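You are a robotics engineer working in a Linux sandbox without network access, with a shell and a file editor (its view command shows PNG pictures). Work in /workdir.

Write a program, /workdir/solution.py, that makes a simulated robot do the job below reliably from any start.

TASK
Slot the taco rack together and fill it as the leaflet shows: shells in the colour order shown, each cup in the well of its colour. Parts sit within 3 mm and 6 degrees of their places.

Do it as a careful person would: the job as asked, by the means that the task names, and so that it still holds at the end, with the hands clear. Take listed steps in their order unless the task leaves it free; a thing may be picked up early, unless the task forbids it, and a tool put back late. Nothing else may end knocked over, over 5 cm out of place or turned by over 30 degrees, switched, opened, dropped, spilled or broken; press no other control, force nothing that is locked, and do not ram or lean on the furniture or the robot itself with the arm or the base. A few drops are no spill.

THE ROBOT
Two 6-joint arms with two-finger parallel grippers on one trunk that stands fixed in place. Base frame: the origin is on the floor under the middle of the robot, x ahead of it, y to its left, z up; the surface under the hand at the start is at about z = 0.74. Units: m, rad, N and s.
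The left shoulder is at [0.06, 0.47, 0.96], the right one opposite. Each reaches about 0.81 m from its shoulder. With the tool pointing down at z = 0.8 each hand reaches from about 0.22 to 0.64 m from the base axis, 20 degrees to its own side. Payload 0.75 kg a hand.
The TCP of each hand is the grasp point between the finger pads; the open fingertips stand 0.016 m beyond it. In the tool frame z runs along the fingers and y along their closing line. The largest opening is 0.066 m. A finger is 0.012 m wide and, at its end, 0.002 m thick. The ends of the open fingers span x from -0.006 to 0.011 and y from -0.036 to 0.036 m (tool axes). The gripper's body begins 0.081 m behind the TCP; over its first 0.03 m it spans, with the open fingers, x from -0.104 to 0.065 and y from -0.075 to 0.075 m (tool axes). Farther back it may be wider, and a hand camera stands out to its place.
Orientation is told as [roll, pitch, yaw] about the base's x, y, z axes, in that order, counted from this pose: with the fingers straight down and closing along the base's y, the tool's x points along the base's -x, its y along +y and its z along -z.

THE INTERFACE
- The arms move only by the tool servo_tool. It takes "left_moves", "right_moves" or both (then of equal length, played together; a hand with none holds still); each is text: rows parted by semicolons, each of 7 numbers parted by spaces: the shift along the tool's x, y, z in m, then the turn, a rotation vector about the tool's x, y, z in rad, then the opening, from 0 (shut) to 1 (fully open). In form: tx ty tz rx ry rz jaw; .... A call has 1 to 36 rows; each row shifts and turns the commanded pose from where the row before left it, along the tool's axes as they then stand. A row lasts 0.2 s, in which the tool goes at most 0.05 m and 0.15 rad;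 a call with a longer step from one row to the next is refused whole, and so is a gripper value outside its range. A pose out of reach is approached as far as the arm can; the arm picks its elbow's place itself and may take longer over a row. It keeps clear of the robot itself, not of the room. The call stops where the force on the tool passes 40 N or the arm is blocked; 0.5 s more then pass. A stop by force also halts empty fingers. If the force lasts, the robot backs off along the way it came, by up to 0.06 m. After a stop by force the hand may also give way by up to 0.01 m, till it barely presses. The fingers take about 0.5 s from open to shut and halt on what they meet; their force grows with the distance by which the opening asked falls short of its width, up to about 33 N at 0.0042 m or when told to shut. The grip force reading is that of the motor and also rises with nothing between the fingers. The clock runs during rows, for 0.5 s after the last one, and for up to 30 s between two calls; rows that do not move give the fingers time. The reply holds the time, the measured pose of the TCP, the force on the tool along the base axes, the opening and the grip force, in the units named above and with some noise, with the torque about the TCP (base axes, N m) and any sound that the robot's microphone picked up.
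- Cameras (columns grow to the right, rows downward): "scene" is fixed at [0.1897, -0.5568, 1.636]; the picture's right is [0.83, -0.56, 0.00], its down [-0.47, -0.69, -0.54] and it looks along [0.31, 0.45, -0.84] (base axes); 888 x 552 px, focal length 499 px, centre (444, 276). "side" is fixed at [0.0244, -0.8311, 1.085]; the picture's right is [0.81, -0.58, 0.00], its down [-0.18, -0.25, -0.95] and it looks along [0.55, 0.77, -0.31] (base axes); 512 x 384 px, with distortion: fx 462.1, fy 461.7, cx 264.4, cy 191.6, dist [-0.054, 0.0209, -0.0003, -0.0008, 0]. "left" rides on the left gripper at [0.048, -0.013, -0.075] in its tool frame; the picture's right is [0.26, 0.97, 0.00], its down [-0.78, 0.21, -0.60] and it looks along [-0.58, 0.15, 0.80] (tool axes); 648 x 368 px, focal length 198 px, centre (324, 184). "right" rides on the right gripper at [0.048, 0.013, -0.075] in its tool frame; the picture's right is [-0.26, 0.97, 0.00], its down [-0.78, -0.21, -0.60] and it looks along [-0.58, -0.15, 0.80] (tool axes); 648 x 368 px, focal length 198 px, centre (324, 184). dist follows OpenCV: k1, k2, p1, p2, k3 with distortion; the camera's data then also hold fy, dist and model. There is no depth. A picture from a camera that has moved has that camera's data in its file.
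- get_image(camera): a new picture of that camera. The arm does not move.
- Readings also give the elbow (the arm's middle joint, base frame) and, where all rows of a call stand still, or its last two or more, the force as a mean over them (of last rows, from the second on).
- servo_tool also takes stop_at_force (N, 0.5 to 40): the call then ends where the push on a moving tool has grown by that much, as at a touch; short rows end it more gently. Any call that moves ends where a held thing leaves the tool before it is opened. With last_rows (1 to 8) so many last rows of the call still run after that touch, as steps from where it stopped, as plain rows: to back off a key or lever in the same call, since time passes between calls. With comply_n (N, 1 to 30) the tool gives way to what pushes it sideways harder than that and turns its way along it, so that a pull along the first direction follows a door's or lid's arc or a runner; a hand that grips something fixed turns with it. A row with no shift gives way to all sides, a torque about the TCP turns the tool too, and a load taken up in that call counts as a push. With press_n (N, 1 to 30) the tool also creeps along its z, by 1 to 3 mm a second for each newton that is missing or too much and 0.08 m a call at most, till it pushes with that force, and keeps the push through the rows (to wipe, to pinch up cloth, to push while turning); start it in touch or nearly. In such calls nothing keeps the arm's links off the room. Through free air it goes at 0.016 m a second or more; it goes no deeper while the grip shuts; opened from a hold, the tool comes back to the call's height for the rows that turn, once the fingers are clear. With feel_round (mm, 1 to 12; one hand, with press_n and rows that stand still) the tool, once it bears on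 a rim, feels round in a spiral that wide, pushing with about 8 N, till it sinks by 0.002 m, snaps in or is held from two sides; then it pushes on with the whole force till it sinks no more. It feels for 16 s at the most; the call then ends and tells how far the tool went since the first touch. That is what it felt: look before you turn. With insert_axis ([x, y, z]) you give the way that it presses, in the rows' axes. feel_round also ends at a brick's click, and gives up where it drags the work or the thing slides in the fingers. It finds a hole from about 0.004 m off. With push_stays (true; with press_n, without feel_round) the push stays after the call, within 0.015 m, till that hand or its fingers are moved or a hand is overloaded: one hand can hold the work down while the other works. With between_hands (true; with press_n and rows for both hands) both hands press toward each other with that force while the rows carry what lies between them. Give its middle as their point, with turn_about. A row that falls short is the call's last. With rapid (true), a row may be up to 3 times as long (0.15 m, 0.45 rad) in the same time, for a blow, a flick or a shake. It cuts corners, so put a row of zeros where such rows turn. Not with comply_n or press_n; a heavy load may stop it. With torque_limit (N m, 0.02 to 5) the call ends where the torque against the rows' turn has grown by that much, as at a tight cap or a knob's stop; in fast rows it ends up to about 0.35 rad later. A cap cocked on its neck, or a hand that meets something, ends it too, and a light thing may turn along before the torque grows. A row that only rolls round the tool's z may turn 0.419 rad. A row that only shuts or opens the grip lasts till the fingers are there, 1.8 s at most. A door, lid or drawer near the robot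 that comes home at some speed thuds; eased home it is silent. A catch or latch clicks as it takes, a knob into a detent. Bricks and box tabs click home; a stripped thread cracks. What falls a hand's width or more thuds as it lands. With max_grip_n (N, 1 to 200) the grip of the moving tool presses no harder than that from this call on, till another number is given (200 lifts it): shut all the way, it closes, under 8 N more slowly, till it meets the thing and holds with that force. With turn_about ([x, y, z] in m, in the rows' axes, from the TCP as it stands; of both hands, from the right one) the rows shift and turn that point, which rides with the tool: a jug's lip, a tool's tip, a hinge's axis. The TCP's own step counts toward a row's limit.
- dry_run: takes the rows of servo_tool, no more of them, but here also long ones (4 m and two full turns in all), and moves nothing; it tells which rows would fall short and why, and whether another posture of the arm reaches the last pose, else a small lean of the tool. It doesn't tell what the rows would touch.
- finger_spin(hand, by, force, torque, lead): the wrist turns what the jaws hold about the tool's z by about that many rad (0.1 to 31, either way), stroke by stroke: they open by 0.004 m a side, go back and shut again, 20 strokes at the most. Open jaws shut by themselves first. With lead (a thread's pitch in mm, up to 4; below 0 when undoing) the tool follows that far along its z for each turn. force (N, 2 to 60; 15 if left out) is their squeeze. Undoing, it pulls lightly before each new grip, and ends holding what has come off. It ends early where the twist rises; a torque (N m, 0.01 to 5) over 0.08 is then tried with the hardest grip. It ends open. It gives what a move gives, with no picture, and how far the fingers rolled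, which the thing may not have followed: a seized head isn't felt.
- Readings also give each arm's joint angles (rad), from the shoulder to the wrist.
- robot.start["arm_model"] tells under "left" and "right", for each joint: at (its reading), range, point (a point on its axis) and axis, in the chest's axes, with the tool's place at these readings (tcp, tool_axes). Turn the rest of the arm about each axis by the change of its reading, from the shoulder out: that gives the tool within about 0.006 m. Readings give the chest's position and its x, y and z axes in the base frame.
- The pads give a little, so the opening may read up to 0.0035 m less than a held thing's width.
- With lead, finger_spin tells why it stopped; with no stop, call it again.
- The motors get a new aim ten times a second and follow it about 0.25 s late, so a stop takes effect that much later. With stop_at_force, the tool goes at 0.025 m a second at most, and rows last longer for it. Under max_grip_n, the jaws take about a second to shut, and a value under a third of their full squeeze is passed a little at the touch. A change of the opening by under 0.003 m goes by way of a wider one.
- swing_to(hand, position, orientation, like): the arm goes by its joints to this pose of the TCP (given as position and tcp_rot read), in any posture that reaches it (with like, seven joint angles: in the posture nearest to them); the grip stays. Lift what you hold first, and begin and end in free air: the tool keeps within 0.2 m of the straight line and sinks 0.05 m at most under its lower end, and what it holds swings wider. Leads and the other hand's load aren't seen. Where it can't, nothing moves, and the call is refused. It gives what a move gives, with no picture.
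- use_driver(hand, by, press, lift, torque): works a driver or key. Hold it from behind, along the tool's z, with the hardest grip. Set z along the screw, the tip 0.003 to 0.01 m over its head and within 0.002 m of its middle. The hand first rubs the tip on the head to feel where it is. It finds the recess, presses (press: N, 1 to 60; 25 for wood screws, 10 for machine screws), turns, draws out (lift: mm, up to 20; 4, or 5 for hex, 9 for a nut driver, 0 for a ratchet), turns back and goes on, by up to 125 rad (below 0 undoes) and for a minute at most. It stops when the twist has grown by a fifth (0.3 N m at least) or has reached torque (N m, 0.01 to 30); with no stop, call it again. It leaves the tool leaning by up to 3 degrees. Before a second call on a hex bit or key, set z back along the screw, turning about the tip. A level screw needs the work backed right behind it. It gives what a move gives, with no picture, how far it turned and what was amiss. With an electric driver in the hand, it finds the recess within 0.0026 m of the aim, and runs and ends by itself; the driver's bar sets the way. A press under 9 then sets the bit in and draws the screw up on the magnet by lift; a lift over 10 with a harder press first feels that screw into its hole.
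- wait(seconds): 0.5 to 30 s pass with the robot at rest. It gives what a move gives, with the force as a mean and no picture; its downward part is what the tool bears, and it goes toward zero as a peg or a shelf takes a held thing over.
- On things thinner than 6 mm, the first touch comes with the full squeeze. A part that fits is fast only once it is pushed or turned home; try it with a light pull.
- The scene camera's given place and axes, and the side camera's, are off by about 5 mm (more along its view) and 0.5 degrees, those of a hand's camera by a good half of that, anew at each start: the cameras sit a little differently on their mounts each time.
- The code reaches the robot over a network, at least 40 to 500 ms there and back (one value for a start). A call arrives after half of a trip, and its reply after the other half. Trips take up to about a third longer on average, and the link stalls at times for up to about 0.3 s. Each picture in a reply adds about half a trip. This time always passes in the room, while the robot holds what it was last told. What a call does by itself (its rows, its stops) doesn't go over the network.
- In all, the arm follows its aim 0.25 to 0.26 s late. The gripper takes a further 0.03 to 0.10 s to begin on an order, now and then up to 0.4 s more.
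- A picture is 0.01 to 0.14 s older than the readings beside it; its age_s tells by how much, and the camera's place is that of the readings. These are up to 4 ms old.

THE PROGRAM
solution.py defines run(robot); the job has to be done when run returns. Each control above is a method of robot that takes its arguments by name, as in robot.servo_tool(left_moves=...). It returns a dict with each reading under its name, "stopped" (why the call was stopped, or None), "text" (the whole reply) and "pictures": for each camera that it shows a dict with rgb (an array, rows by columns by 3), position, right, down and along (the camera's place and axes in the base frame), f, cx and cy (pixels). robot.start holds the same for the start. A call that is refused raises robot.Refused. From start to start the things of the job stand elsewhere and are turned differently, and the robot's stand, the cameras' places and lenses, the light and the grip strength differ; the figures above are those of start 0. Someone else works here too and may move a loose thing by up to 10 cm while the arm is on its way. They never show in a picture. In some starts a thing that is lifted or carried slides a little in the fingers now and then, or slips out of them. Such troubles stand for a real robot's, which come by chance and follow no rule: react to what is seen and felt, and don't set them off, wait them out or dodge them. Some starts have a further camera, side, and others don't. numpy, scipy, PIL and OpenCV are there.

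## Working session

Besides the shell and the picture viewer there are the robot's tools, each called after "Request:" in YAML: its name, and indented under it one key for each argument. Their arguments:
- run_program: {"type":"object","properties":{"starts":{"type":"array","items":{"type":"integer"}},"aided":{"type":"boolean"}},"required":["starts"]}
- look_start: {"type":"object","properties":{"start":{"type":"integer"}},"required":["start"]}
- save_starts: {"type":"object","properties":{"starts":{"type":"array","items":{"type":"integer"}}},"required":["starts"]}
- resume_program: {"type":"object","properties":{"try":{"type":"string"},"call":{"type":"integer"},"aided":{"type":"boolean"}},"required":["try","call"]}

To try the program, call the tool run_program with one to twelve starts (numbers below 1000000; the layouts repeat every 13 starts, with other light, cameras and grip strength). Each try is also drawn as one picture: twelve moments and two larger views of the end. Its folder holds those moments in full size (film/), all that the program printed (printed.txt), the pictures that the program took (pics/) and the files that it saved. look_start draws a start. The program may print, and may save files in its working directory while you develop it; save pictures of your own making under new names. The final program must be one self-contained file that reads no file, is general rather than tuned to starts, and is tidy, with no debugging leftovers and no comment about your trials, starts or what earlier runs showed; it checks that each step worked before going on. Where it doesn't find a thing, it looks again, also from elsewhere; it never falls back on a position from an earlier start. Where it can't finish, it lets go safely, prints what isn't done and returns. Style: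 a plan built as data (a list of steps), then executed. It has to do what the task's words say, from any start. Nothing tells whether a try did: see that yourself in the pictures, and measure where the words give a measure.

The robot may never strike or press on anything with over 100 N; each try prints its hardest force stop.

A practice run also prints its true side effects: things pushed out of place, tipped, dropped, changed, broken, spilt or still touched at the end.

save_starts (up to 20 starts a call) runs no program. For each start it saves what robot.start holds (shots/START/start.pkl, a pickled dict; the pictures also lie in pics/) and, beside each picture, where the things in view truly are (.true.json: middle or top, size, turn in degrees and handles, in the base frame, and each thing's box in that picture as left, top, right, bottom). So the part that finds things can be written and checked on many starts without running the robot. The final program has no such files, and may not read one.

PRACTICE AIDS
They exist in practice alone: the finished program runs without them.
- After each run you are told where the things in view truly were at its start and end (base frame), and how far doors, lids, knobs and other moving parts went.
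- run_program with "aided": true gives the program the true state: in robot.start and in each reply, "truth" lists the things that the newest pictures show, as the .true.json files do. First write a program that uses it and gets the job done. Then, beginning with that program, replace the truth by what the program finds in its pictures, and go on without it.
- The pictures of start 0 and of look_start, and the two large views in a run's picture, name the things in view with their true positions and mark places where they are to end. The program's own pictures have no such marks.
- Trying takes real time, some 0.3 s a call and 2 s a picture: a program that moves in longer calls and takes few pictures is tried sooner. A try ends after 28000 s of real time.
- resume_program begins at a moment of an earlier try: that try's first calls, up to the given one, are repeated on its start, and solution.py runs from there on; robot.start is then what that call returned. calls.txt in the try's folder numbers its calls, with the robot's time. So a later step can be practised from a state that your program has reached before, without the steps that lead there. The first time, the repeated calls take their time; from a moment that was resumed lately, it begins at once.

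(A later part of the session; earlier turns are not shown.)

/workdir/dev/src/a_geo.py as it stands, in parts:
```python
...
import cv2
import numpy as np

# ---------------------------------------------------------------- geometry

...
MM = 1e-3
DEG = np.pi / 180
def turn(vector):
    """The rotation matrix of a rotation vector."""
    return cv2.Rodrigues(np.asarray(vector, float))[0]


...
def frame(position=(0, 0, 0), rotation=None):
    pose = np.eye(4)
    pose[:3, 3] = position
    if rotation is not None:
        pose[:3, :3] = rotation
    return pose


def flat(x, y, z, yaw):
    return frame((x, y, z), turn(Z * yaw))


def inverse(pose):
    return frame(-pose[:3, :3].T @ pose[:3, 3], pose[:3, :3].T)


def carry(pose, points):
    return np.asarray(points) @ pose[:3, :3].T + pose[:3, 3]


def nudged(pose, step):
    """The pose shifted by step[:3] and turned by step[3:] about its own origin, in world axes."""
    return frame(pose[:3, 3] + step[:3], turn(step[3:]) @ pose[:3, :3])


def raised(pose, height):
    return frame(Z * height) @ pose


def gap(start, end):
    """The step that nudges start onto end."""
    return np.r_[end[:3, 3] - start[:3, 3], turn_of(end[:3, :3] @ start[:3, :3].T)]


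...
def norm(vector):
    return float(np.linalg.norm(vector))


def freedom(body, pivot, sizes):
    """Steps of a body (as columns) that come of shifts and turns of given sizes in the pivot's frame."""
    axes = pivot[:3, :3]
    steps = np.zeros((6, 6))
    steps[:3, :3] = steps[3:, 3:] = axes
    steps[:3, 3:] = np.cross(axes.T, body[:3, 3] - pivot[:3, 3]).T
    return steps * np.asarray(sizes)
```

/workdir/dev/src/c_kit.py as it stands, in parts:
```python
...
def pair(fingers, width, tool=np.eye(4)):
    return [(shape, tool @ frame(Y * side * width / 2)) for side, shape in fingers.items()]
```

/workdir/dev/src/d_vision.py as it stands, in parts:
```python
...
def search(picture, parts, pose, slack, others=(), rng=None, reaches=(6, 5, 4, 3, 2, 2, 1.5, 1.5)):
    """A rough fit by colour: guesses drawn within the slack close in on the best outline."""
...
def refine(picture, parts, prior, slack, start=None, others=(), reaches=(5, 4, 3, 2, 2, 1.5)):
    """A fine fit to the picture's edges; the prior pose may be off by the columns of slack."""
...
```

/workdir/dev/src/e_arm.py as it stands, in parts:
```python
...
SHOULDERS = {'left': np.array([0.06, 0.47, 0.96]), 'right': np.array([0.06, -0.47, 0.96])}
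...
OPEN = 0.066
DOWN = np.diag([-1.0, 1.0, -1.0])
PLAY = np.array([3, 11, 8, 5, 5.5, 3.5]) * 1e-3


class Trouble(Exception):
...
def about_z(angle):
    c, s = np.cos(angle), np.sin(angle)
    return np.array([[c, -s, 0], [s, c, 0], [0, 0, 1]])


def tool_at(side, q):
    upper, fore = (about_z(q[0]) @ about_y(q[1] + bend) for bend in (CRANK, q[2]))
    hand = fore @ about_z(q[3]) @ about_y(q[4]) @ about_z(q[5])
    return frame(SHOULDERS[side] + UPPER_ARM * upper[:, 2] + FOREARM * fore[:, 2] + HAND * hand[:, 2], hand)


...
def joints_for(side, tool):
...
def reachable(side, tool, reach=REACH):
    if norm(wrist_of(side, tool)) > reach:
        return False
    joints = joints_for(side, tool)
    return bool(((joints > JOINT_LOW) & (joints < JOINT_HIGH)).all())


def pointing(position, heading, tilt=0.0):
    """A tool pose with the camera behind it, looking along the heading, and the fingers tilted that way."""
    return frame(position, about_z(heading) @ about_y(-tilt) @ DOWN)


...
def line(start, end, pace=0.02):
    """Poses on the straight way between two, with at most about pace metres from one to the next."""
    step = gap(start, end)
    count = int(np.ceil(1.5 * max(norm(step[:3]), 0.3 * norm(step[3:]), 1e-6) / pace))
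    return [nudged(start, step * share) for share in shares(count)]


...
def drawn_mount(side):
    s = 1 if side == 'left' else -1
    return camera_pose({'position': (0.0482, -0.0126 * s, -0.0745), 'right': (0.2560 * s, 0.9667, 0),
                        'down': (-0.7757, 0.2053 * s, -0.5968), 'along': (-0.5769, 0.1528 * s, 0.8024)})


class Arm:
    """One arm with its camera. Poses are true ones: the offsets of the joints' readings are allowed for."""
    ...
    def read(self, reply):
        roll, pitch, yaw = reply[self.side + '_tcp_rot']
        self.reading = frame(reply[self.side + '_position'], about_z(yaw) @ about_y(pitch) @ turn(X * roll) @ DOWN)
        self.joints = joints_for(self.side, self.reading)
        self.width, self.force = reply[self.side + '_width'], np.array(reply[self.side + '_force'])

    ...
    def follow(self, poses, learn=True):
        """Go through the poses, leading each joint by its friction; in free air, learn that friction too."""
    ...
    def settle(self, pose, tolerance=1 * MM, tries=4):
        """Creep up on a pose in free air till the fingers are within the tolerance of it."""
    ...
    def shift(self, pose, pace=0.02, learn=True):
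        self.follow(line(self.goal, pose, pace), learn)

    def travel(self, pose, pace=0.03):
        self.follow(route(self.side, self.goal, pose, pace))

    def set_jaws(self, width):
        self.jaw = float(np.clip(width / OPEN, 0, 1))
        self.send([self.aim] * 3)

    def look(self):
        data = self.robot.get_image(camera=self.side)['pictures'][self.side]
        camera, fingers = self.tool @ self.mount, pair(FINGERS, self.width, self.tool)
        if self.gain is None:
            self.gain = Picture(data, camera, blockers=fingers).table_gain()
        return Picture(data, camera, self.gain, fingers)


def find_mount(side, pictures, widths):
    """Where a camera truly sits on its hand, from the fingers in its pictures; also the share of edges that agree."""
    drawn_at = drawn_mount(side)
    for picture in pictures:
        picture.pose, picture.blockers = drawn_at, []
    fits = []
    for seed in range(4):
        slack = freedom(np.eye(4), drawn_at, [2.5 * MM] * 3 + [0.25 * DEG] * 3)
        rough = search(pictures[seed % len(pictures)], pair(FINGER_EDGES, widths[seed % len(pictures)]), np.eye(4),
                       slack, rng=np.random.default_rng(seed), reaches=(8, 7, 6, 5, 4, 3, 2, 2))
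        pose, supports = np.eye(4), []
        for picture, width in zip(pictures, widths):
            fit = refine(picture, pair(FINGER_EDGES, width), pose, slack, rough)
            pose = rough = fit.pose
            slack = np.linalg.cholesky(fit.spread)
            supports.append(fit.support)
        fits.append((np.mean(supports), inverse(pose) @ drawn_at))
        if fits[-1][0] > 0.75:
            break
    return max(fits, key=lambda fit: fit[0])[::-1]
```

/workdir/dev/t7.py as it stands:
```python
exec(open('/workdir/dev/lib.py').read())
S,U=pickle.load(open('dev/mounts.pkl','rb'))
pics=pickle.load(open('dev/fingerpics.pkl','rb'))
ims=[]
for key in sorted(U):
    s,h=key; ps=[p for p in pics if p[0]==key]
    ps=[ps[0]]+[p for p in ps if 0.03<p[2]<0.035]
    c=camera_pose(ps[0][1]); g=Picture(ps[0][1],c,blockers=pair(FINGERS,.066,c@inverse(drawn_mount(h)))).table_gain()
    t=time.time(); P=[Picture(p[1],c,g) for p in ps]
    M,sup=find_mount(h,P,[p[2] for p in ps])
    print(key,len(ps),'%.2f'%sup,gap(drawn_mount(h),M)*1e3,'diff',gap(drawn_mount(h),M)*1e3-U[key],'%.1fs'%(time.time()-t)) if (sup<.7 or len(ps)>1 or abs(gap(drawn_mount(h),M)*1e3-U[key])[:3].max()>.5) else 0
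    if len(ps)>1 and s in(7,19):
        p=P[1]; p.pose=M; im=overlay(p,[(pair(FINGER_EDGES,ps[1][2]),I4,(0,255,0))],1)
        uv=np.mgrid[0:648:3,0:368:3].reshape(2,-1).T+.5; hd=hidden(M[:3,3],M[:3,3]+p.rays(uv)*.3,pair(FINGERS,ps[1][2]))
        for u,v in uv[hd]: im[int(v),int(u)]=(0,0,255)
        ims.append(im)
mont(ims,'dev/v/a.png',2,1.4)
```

View /workdir/dev/v/a.png

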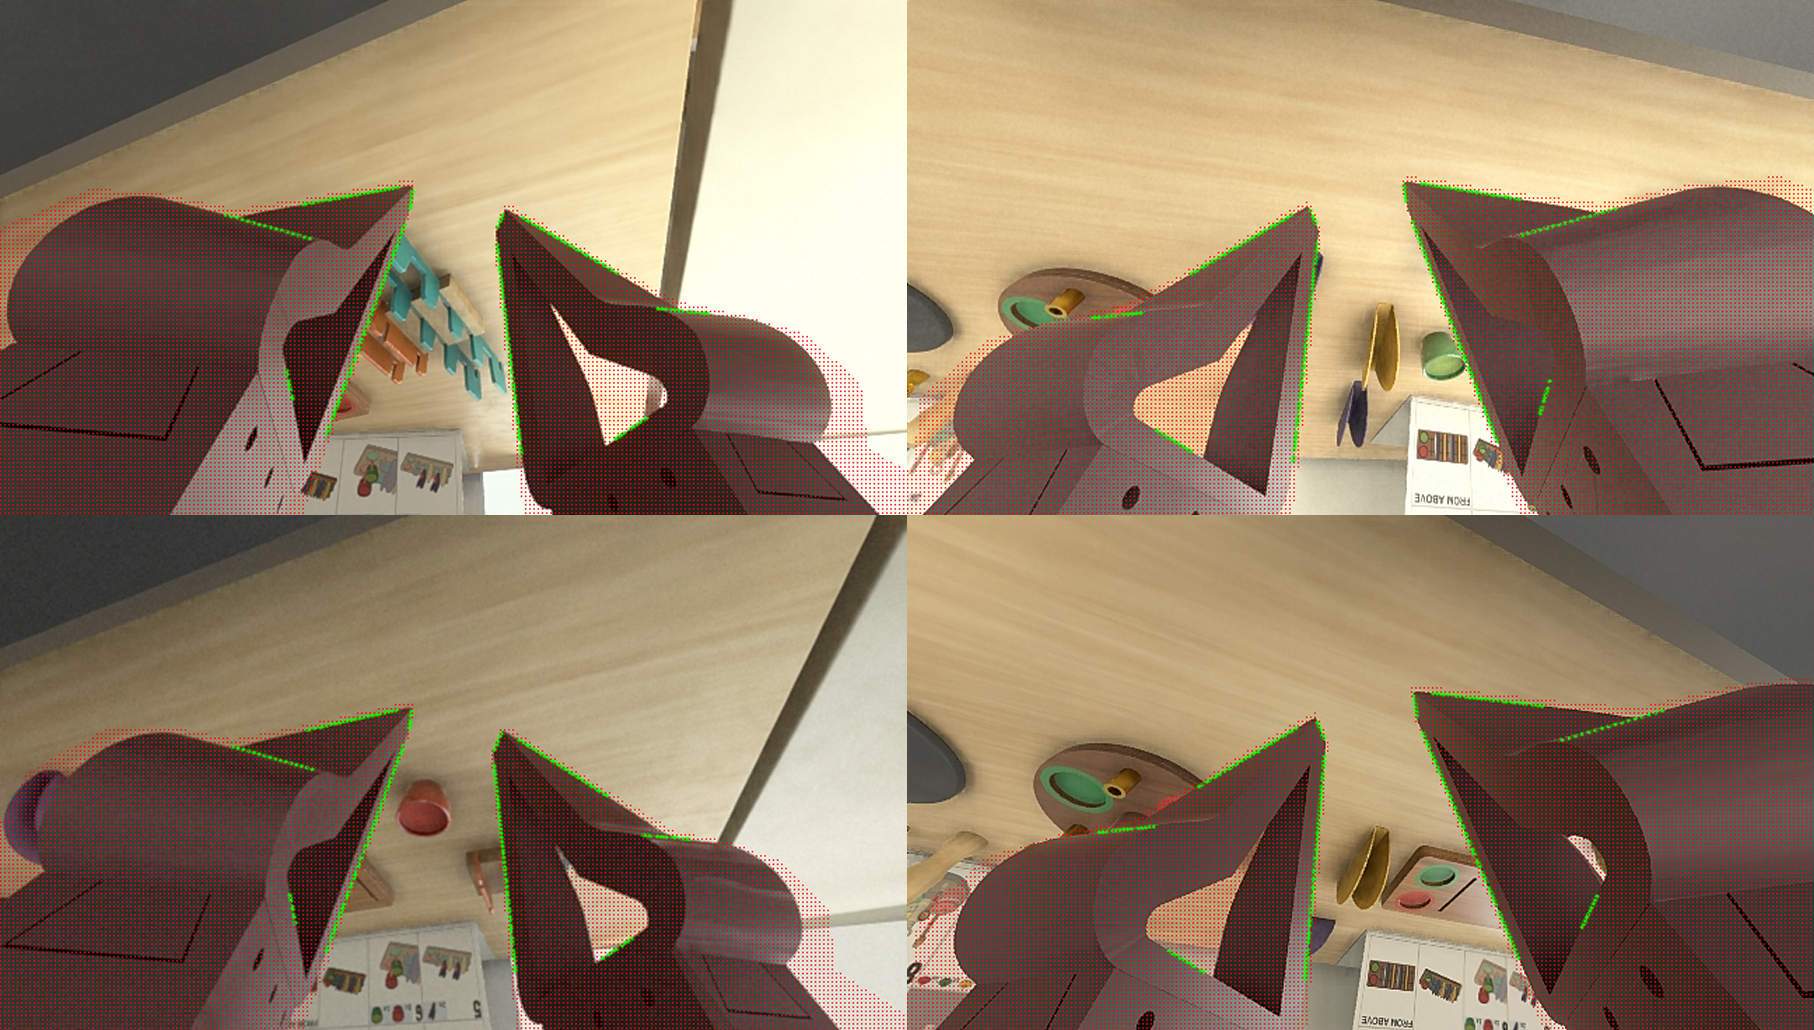

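```bash
cd /workdir && python3 - <<'E'
p='/workdir/dev/src/e_arm.py'; s=open(p).read()
a=s.index("def find_mount")
s=s[:a]+'''def find_mount(side, pictures, widths):
    """Where a camera truly sits on its hand, from the fingers in its pictures; also the share of edges that agree."""
    drawn_at, rng, fits = drawn_mount(side), np.random.default_rng(0), []
    for picture in pictures:
        picture.pose, picture.blockers = drawn_at, []
    wide = freedom(np.eye(4), drawn_at, [2.5 * MM] * 3 + [0.25 * DEG] * 3)
    for attempt in range(16):
        picture, edges = pictures[attempt % len(pictures)], pair(FINGER_EDGES, widths[attempt % len(pictures)])
        if attempt < 2:
            rough = search(picture, edges, np.eye(4), wide, rng=rng, reaches=(8, 7, 6, 5, 4, 3, 2, 2))
        else:
            rough = search(picture, edges, nudged(np.eye(4), wide @ rng.standard_normal(6)), wide / 2, rng=rng)
        pose, slack, supports = np.eye(4), wide, []
        for picture, width in zip(pictures, widths):
            fit = refine(picture, pair(FINGER_EDGES, width), pose, slack, rough)
            pose, rough, slack = fit.pose, fit.pose, np.linalg.cholesky(fit.spread)
            supports.append(fit.support)
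        fits.append((inverse(pose) @ drawn_at, np.mean(supports)))
        if fits[-1][1] > 0.8:
            break
    return max(fits, key=lambda fit: fit[1])


def find_offsets(sightings, board):
    """The offsets of both arms' joint readings, the board's pose, and the misfit of each sighting of it.

    A sighting holds the side, the joint readings and the board's pose in the tool frame.
    """
    def unpack(values):
        offsets = dict(zip(SHOULDERS, values[:12].reshape(2, 6) * OFFSET_SIZES))
        return offsets, nudged(board, np.r_[values[12:14] * 12 * MM, 0, 0, 0, values[14] * 2 * DEG])

    def misfits(values):
        offsets, pose = unpack(values)
        return np.array([gap(tool_at(side, joints + offsets[side]), pose @ inverse(seen))
                         for side, joints, seen in sightings]) / ([0.6 * MM] * 3 + [0.2 * DEG] * 3)

    values = least_squares(lambda v: np.r_[misfits(v).ravel(), v], np.zeros(15), loss='soft_l1').x
    return (*unpack(values), np.sqrt((misfits(values) ** 2).mean(1)))
'''
s=s.replace("PLAY = np.array([3, 11, 8, 5, 5.5, 3.5]) * 1e-3\n","PLAY = np.array([3, 11, 8, 5, 5.5, 3.5]) * 1e-3\nOFFSET_SIZES = np.array([0.02, 0.015, 0.015, 0.04, 0.04, 0.08])\n")
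open(p,'w').write(s)
p='/workdir/dev/src/a_geo.py'; s=open(p).read()
s=s.replace("import numpy as np\n","import numpy as np\nfrom scipy.optimize import least_squares\n")
open(p,'w').write(s)
E
python3 dev/t7.py | cut -c1-140
cat > dev/hook.py <<'E'


# ---------------------------------------------------------------- development harness
import pickle, time, traceback
np.set_printoptions(linewidth=220, suppress=True, precision=2)
LOG = []
NOTES = []
CALLS = [0]


def note(*a):
    NOTES.append('[%d] ' % CALLS[0] + ' '.join(('%.3f' % x) if isinstance(x, float) else str(x) for x in a))


class Spy:
    def __init__(s, robot):
        s.robot, s.start, s.Refused = robot, robot.start, robot.Refused
        LOG.append(('start', {}, robot.start))

    def __getattr__(s, name):
        def call(**k):
            r = getattr(s.robot, name)(**k)
            CALLS[0] += 1
            LOG.append((name, k, r))
            return r
        return call


def tpose(t):
    y = t['yaw'] * DEG + (np.pi / 2 if t['name'] in ('cross foot', 'taco shell', 'slotted holder') else 0)
    return flat(t['centre'][0], t['centre'][1], t['foot_top_z'][0], y)


def true_poses(r, name):
    return [tpose(t) for t in r['truth'] if t['name'] == name]


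def show(step):
    return 'mm %s deg %s' % (step[:3] * 1e3, step[3:] / DEG)


def run(robot):
    t = time.time()
    try:
        main(Spy(robot))
    except Exception:
        note(traceback.format_exc())
        print(traceback.format_exc()[-700:])
    note('wall %.0f cpu %.0f' % (time.time() - t, time.process_time()))
    print(NOTES[-1])
    pickle.dump(LOG, open('log.pkl', 'wb'))
    open('notes.txt', 'w').write('\n'.join(NOTES) + '\n')
E
cat > dev/e_common.py <<'E'


def park(arm):
    s = 1 if arm.side == 'left' else -1
    arm.travel(pointing((0.22, 0.42 * s, 1.0), 0))

I4 = np.eye(4)

def calibrate(arms, board):
    sightings = []
    for arm in arms.values():
        s = 1 if arm.side == 'left' else -1
        arm.travel(pointing((0.26, 0.33 * s, 0.90), -s * 0.9))
        pictures, widths = [], []
        for w in (0.033, OPEN):
            arm.set_jaws(w); pictures.append(arm.look()); widths.append(arm.width)
        arm.mount, sup = find_mount(arm.side, pictures, widths)
        note('mount', sup, show(gap(drawn_mount(arm.side), arm.mount)))
        ends = sorted((carry(board, (x, 0, 0.018)) for x in (-0.11, 0.11)), key=lambda p: norm(p - SHOULDERS[arm.side]))
        for share, dist, tilt, side, twist in ((0.2, .2, 40, 0, 0), (0, .14, 15, -15, 35), (0.1, .16, 30, 15, -35), (0.7, .2, 45, 10, 25), (0.5, .15, 35, -15, -25)):
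            p = ends[0] + (ends[1] - ends[0]) * share
            d = p - SHOULDERS[arm.side]
            for more in range(0, 40, 3):
                T = pointing(p, np.arctan2(d[1], d[0]), (tilt + more) * DEG) @ frame((0, 0, 0), turn(X * side * DEG) @ about_z(twist * DEG)) @ frame((-0.02, 0, -dist))
                T[2, 3] = max(T[2, 3], 0.87)
                if reachable(arm.side, T, 0.57): break
            arm.travel(T)
            note('view err', show(gap(T, arm.tool)), arm.sag * 1e3, arm.play * 1e3)
            pic = arm.look()
            sl = freedom(board, arm.tool, [.008] * 3 + [3 * DEG] * 3)
            f = refine(pic, [(BOARD, I4)], board, sl, search(pic, [(BOARD, I4)], board, sl))
            note('view', f.support, f.count)
            if f.support > 0.6: sightings.append((arm.side, arm.joints, inverse(arm.tool) @ f.pose))
        park(arm)
    offsets, board2, mis = find_offsets(sightings, board)
    note('offsets', offsets['left'] * 1e3, offsets['right'] * 1e3, mis, show(gap(board, board2)))
    for arm in arms.values():
        arm.offsets = offsets[arm.side]; arm.goal = arm.tool
    return board2

def wobble(pose, arm, k=1):
    return freedom(pose, arm.tool, [0.7 * MM * k] * 3 + [0.25 * DEG * k] * 3)

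def loc(arm, pic, shape, pose, sizes, others=(), rough=True):
    sl = np.c_[freedom(pose, pose, sizes), wobble(pose, arm)]
    st = search(pic, [(shape, I4)], pose, sl, others) if rough else None
    f = refine(pic, [(shape, I4)], pose, sl, st, others)
    note('  loc sup', f.support, f.count, show(gap(I4, inverse(pose) @ f.pose)))
    return f

def inhand(arm, pic, shape, held, tag=''):
    pose = arm.tool @ held
    pivot = frame(carry(arm.tool, (0.003, 0, 0.012)), pose[:3, :3])
    sl = freedom(pose, pivot, [3 * MM, 0.3 * MM, 3 * MM, 2 * DEG, 3 * DEG, 0.7 * DEG])
    f = refine(pic, [(shape, I4)], pose, sl, search(pic, [(shape, I4)], pose, sl))
    note('  hand', tag, f.support, f.count, show(gap(I4, inverse(pose) @ f.pose)))
    return inverse(arm.tool) @ f.pose
E
cat > dev/e1.py <<'E'

def main(robot):
    arms = {s: Arm(robot, s) for s in SHOULDERS}
    L, R = arms['left'], arms['right']
    for a in arms.values(): park(a)
    tr = robot.get_image(camera='scene')
    board = calibrate(arms, true_poses(tr, 'taco board')[0])
    H = true_poses(tr, 'slotted holder')[0]
    feet = sorted(true_poses(tr, 'cross foot'), key=lambda p: p[1, 3]); rails = sorted(true_poses(tr, 'notched rail'), key=lambda p: p[1, 3])
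    stock = [(FOOT, p) for p in feet] + [(RAIL, p) for p in rails]
    places = [flat(SLOTS[0], 0, 0.008, -np.pi / 2), flat(SLOTS[1], 0, 0.008, -np.pi / 2), flat(-0.036, -0.0305, 0.018, 0), flat(-0.036, 0.0305, 0.018, 0)]
    done = []
    for k, tilt in enumerate((0, 35, 20, 20)):
        shape, pose = stock[k]; others = stock[k + 1:] + [(HOLDER, H)]
        if pose[0, 0] < 0: pose = pose @ flat(0, 0, 0, np.pi)
        grip = pointing((0, 0, 0.026), 0, tilt * DEG) @ frame((-0.003, 0, -0.0145))
        L.set_jaws(0.034)
        L.travel(raised(pose @ grip, 0.09)); L.shift(raised(pose @ grip, 0.045))
        pose = loc(L, L.look(), shape, pose, [4 * MM, 3 * MM, .5 * MM, 1 * DEG, .3 * DEG, 1.5 * DEG], others).pose
        L.shift(pose @ grip); L.settle(pose @ grip)
        note('at grip', show(gap(pose @ grip, L.tool)))
        pose = loc(L, L.look(), shape, pose, [1 * MM, 1 * MM, .5 * MM, 1 * DEG, .3 * DEG, .5 * DEG], others, False).pose
        L.settle(pose @ grip, 0.7 * MM)
        note('at grip', show(gap(pose @ grip, L.tool)))
        held = inverse(L.tool) @ pose
        L.set_jaws(0); note('shut', L.width, show(gap(pose @ grip, L.tool)))
        L.shift(raised(L.goal, 0.03), 0.008, False); L.shift(raised(L.goal, 0.07))
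        held = inhand(L, L.look(), shape, held, 'lifted')
        if k in (0, 2):
            showat = flat(0.33, 0.03, 0.88, 0)
            L.travel(showat @ inverse(held))
            for dx in ((0,) if k == 0 else (-0.07, 0, 0.07)):
                R.travel(pointing((0.33 + dx, -0.03, 0.90), np.pi / 2, 65 * DEG))
                note('face-on', k); R.look()
            park(R)
        target = board @ places[k]
        L.travel(raised(target @ inverse(held), 0.09))
        hover = 0.016 if k < 2 else 0.037
        L.shift(raised(target @ inverse(held), hover + .004))
        for i in range(2):
            pic = L.look(); held = inhand(L, pic, shape, held)
            board = loc(L, pic, BOARD, board, [3 * MM, 3 * MM, 0, 0, 0, 1 * DEG], [(shape, L.tool @ held)] + [(s, board @ p) for s, p in done], i == 0).pose
            target = board @ places[k]
            goal = raised(target @ inverse(held), hover)
            for j in range(5):
                L.follow([goal]); e = gap(I4, inverse(target) @ L.tool @ held)
                note('  settle', show(e), 'dq', (joints_for('left', goal) - L.offsets - L.joints) * 1e3, L.sag * 1e3, L.play * 1e3)
                if abs(e[1]) < .3 * MM and abs(e[0]) < .5 * MM and abs(e[5]) < .15 * DEG: break
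        for h in np.arange(hover - 0.004, -0.0061, -0.003):
            L.follow([raised(target @ inverse(held), h + .0015), raised(target @ inverse(held), h)], False)
            note('down', h * 1e3, show(gap(I4, inverse(target) @ L.tool @ held)), L.force)
        pic = L.look(); held2 = inhand(L, pic, shape, held, 'pressed')
        for dx, dy in ((0, 1), (0, -1), (1.5, 0), (-1.5, 0), (0, 2), (0, -2), (0, 0)):
            e = gap(I4, inverse(target) @ L.tool @ held)
            if e[2] < 0.002: break
            L.follow(line(L.goal, raised(target @ frame((dx * MM, dy * MM, 0)) @ inverse(held), min(0, e[2] - .006)), .001), False)
            note('wiggle', dx, dy, show(gap(I4, inverse(target) @ L.tool @ held)), L.force)
        pic = L.look(); held2 = inhand(L, pic, shape, held, 'end')
        L.goal = L.tool; L.follow([L.goal], False)
        L.set_jaws(0.025); L.shift(raised(L.goal, 0.05)); L.set_jaws(OPEN)
        pic = L.look()
        board = loc(L, pic, BOARD, board, [3 * MM, 3 * MM, 0, 0, 0, 1 * DEG], [(shape, target)] + [(s, board @ p) for s, p in done]).pose
        loc(L, pic, shape, board @ places[k], [2 * MM, 2 * MM, 5 * MM, 2 * DEG, 2 * DEG, 1 * DEG], [(s, board @ p) for s, p in done] + [(BOARD, board)])
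        note([(t['name'], t['centre'], t['yaw'], t['tilt']) for t in LOG[-1][2]['truth'] if t['name'] in ('cross foot', 'notched rail', 'taco board')])
        done.append((shape, places[k]))
        L.shift(raised(L.goal, 0.04))
    park(L)
E
cat dev/src/*.py dev/hook.py dev/e_common.py dev/e1.py > solution.py; python3 -c "import solution"
```

```text
(5, 'left') 2 0.93 [-2.41  0.76 -0.38 -0.07 -3.23 -1.36] diff [ 0.01  0.12 -0.11  1.29  0.96  0.85] 0.1s
(5, 'right') 2 0.91 [ 1.33  0.12 -1.39  1.22 -1.35 -2.92] diff [ 0.05  0.21  0.03  1.6  -0.86  1.58] 0.1s
(7, 'left') 2 0.94 [-1.41 -0.34  0.79 -3.19  3.36  4.09] diff [ 0.05  0.09  0.05  0.8  -1.2   0.82] 0.1s
(7, 'right') 2 0.92 [-2.98 -0.48  3.26  3.52 -1.53  0.98] diff [ 0.06 -0.02 -0.   -0.27 -0.64 -0.16] 0.2s
(13, 'right') 1 0.93 [ 0.11 -0.57 -2.68 -0.25 -0.82  3.16] diff [ 2.54  2.79 -6.39 -0.94 -0.73  2.02] 0.1s
(14, 'right') 1 0.92 [ 3.66 -0.82 -4.47  3.88  0.46 -0.59] diff [ 2.81  2.49 -6.36 -1.06 -1.3  -0.16] 0.1s
(19, 'left') 2 0.92 [ 1.64 -0.44  0.26 -0.8   2.52 -1.14] diff [-0.18  0.01 -0.08  0.69  2.17 -0.24] 0.2s
(19, 'right') 2 0.96 [-3.98 -3.82  4.52  0.05 -4.68  6.06] diff [ 0.05 -0.02 -0.04  0.15 -0.03 -0.55] 0.2s
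(20, 'left') 2 0.93 [-3.84 -1.5   4.03  1.64  3.56 -0.45] diff [-0.   -0.08  0.02 -0.11 -0.33 -0.65] 0.2s
(20, 'right') 2 0.94 [-0.43  0.63 -0.66  4.8   1.18 -1.4 ] diff [-0.   -0.03 -0.05 -0.29  0.27 -0.28] 0.1s
(23, 'right') 1 0.96 [ 1.09  1.71 -1.    2.65 -1.04 -1.61] diff [ 2.12  2.2  -3.93 -2.19 -3.8  -1.39] 0.1s
(24, 'left') 1 0.82 [ 5.94 -1.75 -3.6  -0.81  0.8   0.35] diff [-0.11  0.19  0.7   1.77 -1.65  0.53] 0.1s
(25, 'right') 1 0.92 [-0.21  0.54 -1.99 -0.41  1.53 -1.6 ] diff [ 2.66  2.51 -6.32 -0.57  0.25 -1.42] 0.1s
```

Request:
run_program:
  starts: [7,20]
  aided: true

```text
start 7: the program ran to its end; ended at 496 s after 245 calls; force stops 0; side effects: none; picture: runs/007_start7/film.png
truly, at the start (base frame, m): taco board middle [0.43, 0.017, 0.749], turned 6.0 degrees; cross foot middle [0.433, 0.231, 0.767], turned -78.0 degrees; notched rail middle [0.418, 0.299, 0.768], turned 12.0 degrees; cross foot middle [0.44, 0.196, 0.767], turned -78.0 degrees; notched rail middle [0.425, 0.265, 0.768], turned 12.0 degrees; taco shell middle [0.628, -0.449, 0.771], turned 63.0 degrees; taco shell middle [0.673, -0.29, 0.771], turned 87.0 degrees; taco shell middle [0.502, -0.281, 0.771], turned 92.0 degrees; taco shell middle [0.426, -0.408, 0.771], turned -123.0 degrees; guacamole cup middle [0.497, -0.199, 0.76], turned -17.0 degrees; salsa cup middle [0.339, -0.226, 0.76], turned 157.0 degrees; slotted holder middle [0.429, 0.248, 0.751], turned -78.0 degrees
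truly, at the end (base frame, m): taco board middle [0.431, 0.016, 0.749], turned 6.0 degrees; cross foot middle [0.508, 0.024, 0.772], turned -174.0 degrees; notched rail middle [0.393, 0.041, 0.78], turned 6.0 degrees; cross foot middle [0.283, 0.0, 0.772], turned -174.0 degrees; notched rail middle [0.398, -0.018, 0.78], turned 6.0 degrees; taco shell middle [0.628, -0.449, 0.771], turned 63.0 degrees; taco shell middle [0.673, -0.29, 0.771], turned 87.0 degrees; taco shell middle [0.502, -0.281, 0.771], turned 92.0 degrees; taco shell middle [0.426, -0.408, 0.771], turned -123.0 degrees; guacamole cup middle [0.497, -0.199, 0.76], turned -17.0 degrees; salsa cup middle [0.339, -0.226, 0.76], turned 157.0 degrees; slotted holder middle [0.428, 0.249, 0.751], turned -77.0 degrees; turntable middle [0.525, -0.615, 0.759], turned -90.0 degrees; crank middle [0.38, 0.768, 0.795], turned -90.0 degrees
[245] wall 812 cpu 10

start 20: the program ran to its end; ended at 437 s after 243 calls; force stops 0; side effects: none; picture: runs/007_start20/film.png
truly, at the start (base frame, m): taco board middle [0.43, 0.017, 0.749], turned 6.0 degrees; cross foot middle [0.433, 0.231, 0.767], turned -78.0 degrees; notched rail middle [0.418, 0.299, 0.768], turned 12.0 degrees; cross foot middle [0.44, 0.196, 0.767], turned -78.0 degrees; notched rail middle [0.425, 0.265, 0.768], turned 12.0 degrees; taco shell middle [0.628, -0.449, 0.771], turned 63.0 degrees; taco shell middle [0.673, -0.29, 0.771], turned 87.0 degrees; taco shell middle [0.502, -0.281, 0.771], turned 92.0 degrees; taco shell middle [0.426, -0.408, 0.771], turned -123.0 degrees; guacamole cup middle [0.497, -0.199, 0.76], turned -17.0 degrees; salsa cup middle [0.339, -0.226, 0.76], turned 157.0 degrees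; slotted holder middle [0.429, 0.248, 0.751], turned -78.0 degrees; taco rack leaflet middle [0.764, -0.008, 0.873], turned -100.0 degrees
truly, at the end (base frame, m): taco board middle [0.43, 0.017, 0.749], turned 6.0 degrees; cross foot middle [0.508, 0.025, 0.772], turned -174.0 degrees; notched rail middle [0.395, 0.038, 0.793], turned 8.0 degrees; cross foot middle [0.281, 0.02, 0.776], turned -173.0 degrees; notched rail middle [0.399, -0.019, 0.78], turned 7.0 degrees; taco shell middle [0.628, -0.449, 0.771], turned 63.0 degrees; taco shell middle [0.673, -0.29, 0.771], turned 87.0 degrees; taco shell middle [0.502, -0.281, 0.771], turned 92.0 degrees; taco shell middle [0.426, -0.408, 0.771], turned -123.0 degrees; guacamole cup middle [0.497, -0.199, 0.76], turned -17.0 degrees; salsa cup middle [0.339, -0.226, 0.76], turned 157.0 degrees; slotted holder middle [0.429, 0.246, 0.751], turned -78.0 degrees; turntable middle [0.525, -0.615, 0.759], turned -90.0 degrees
[243] wall 727 cpu 10
```

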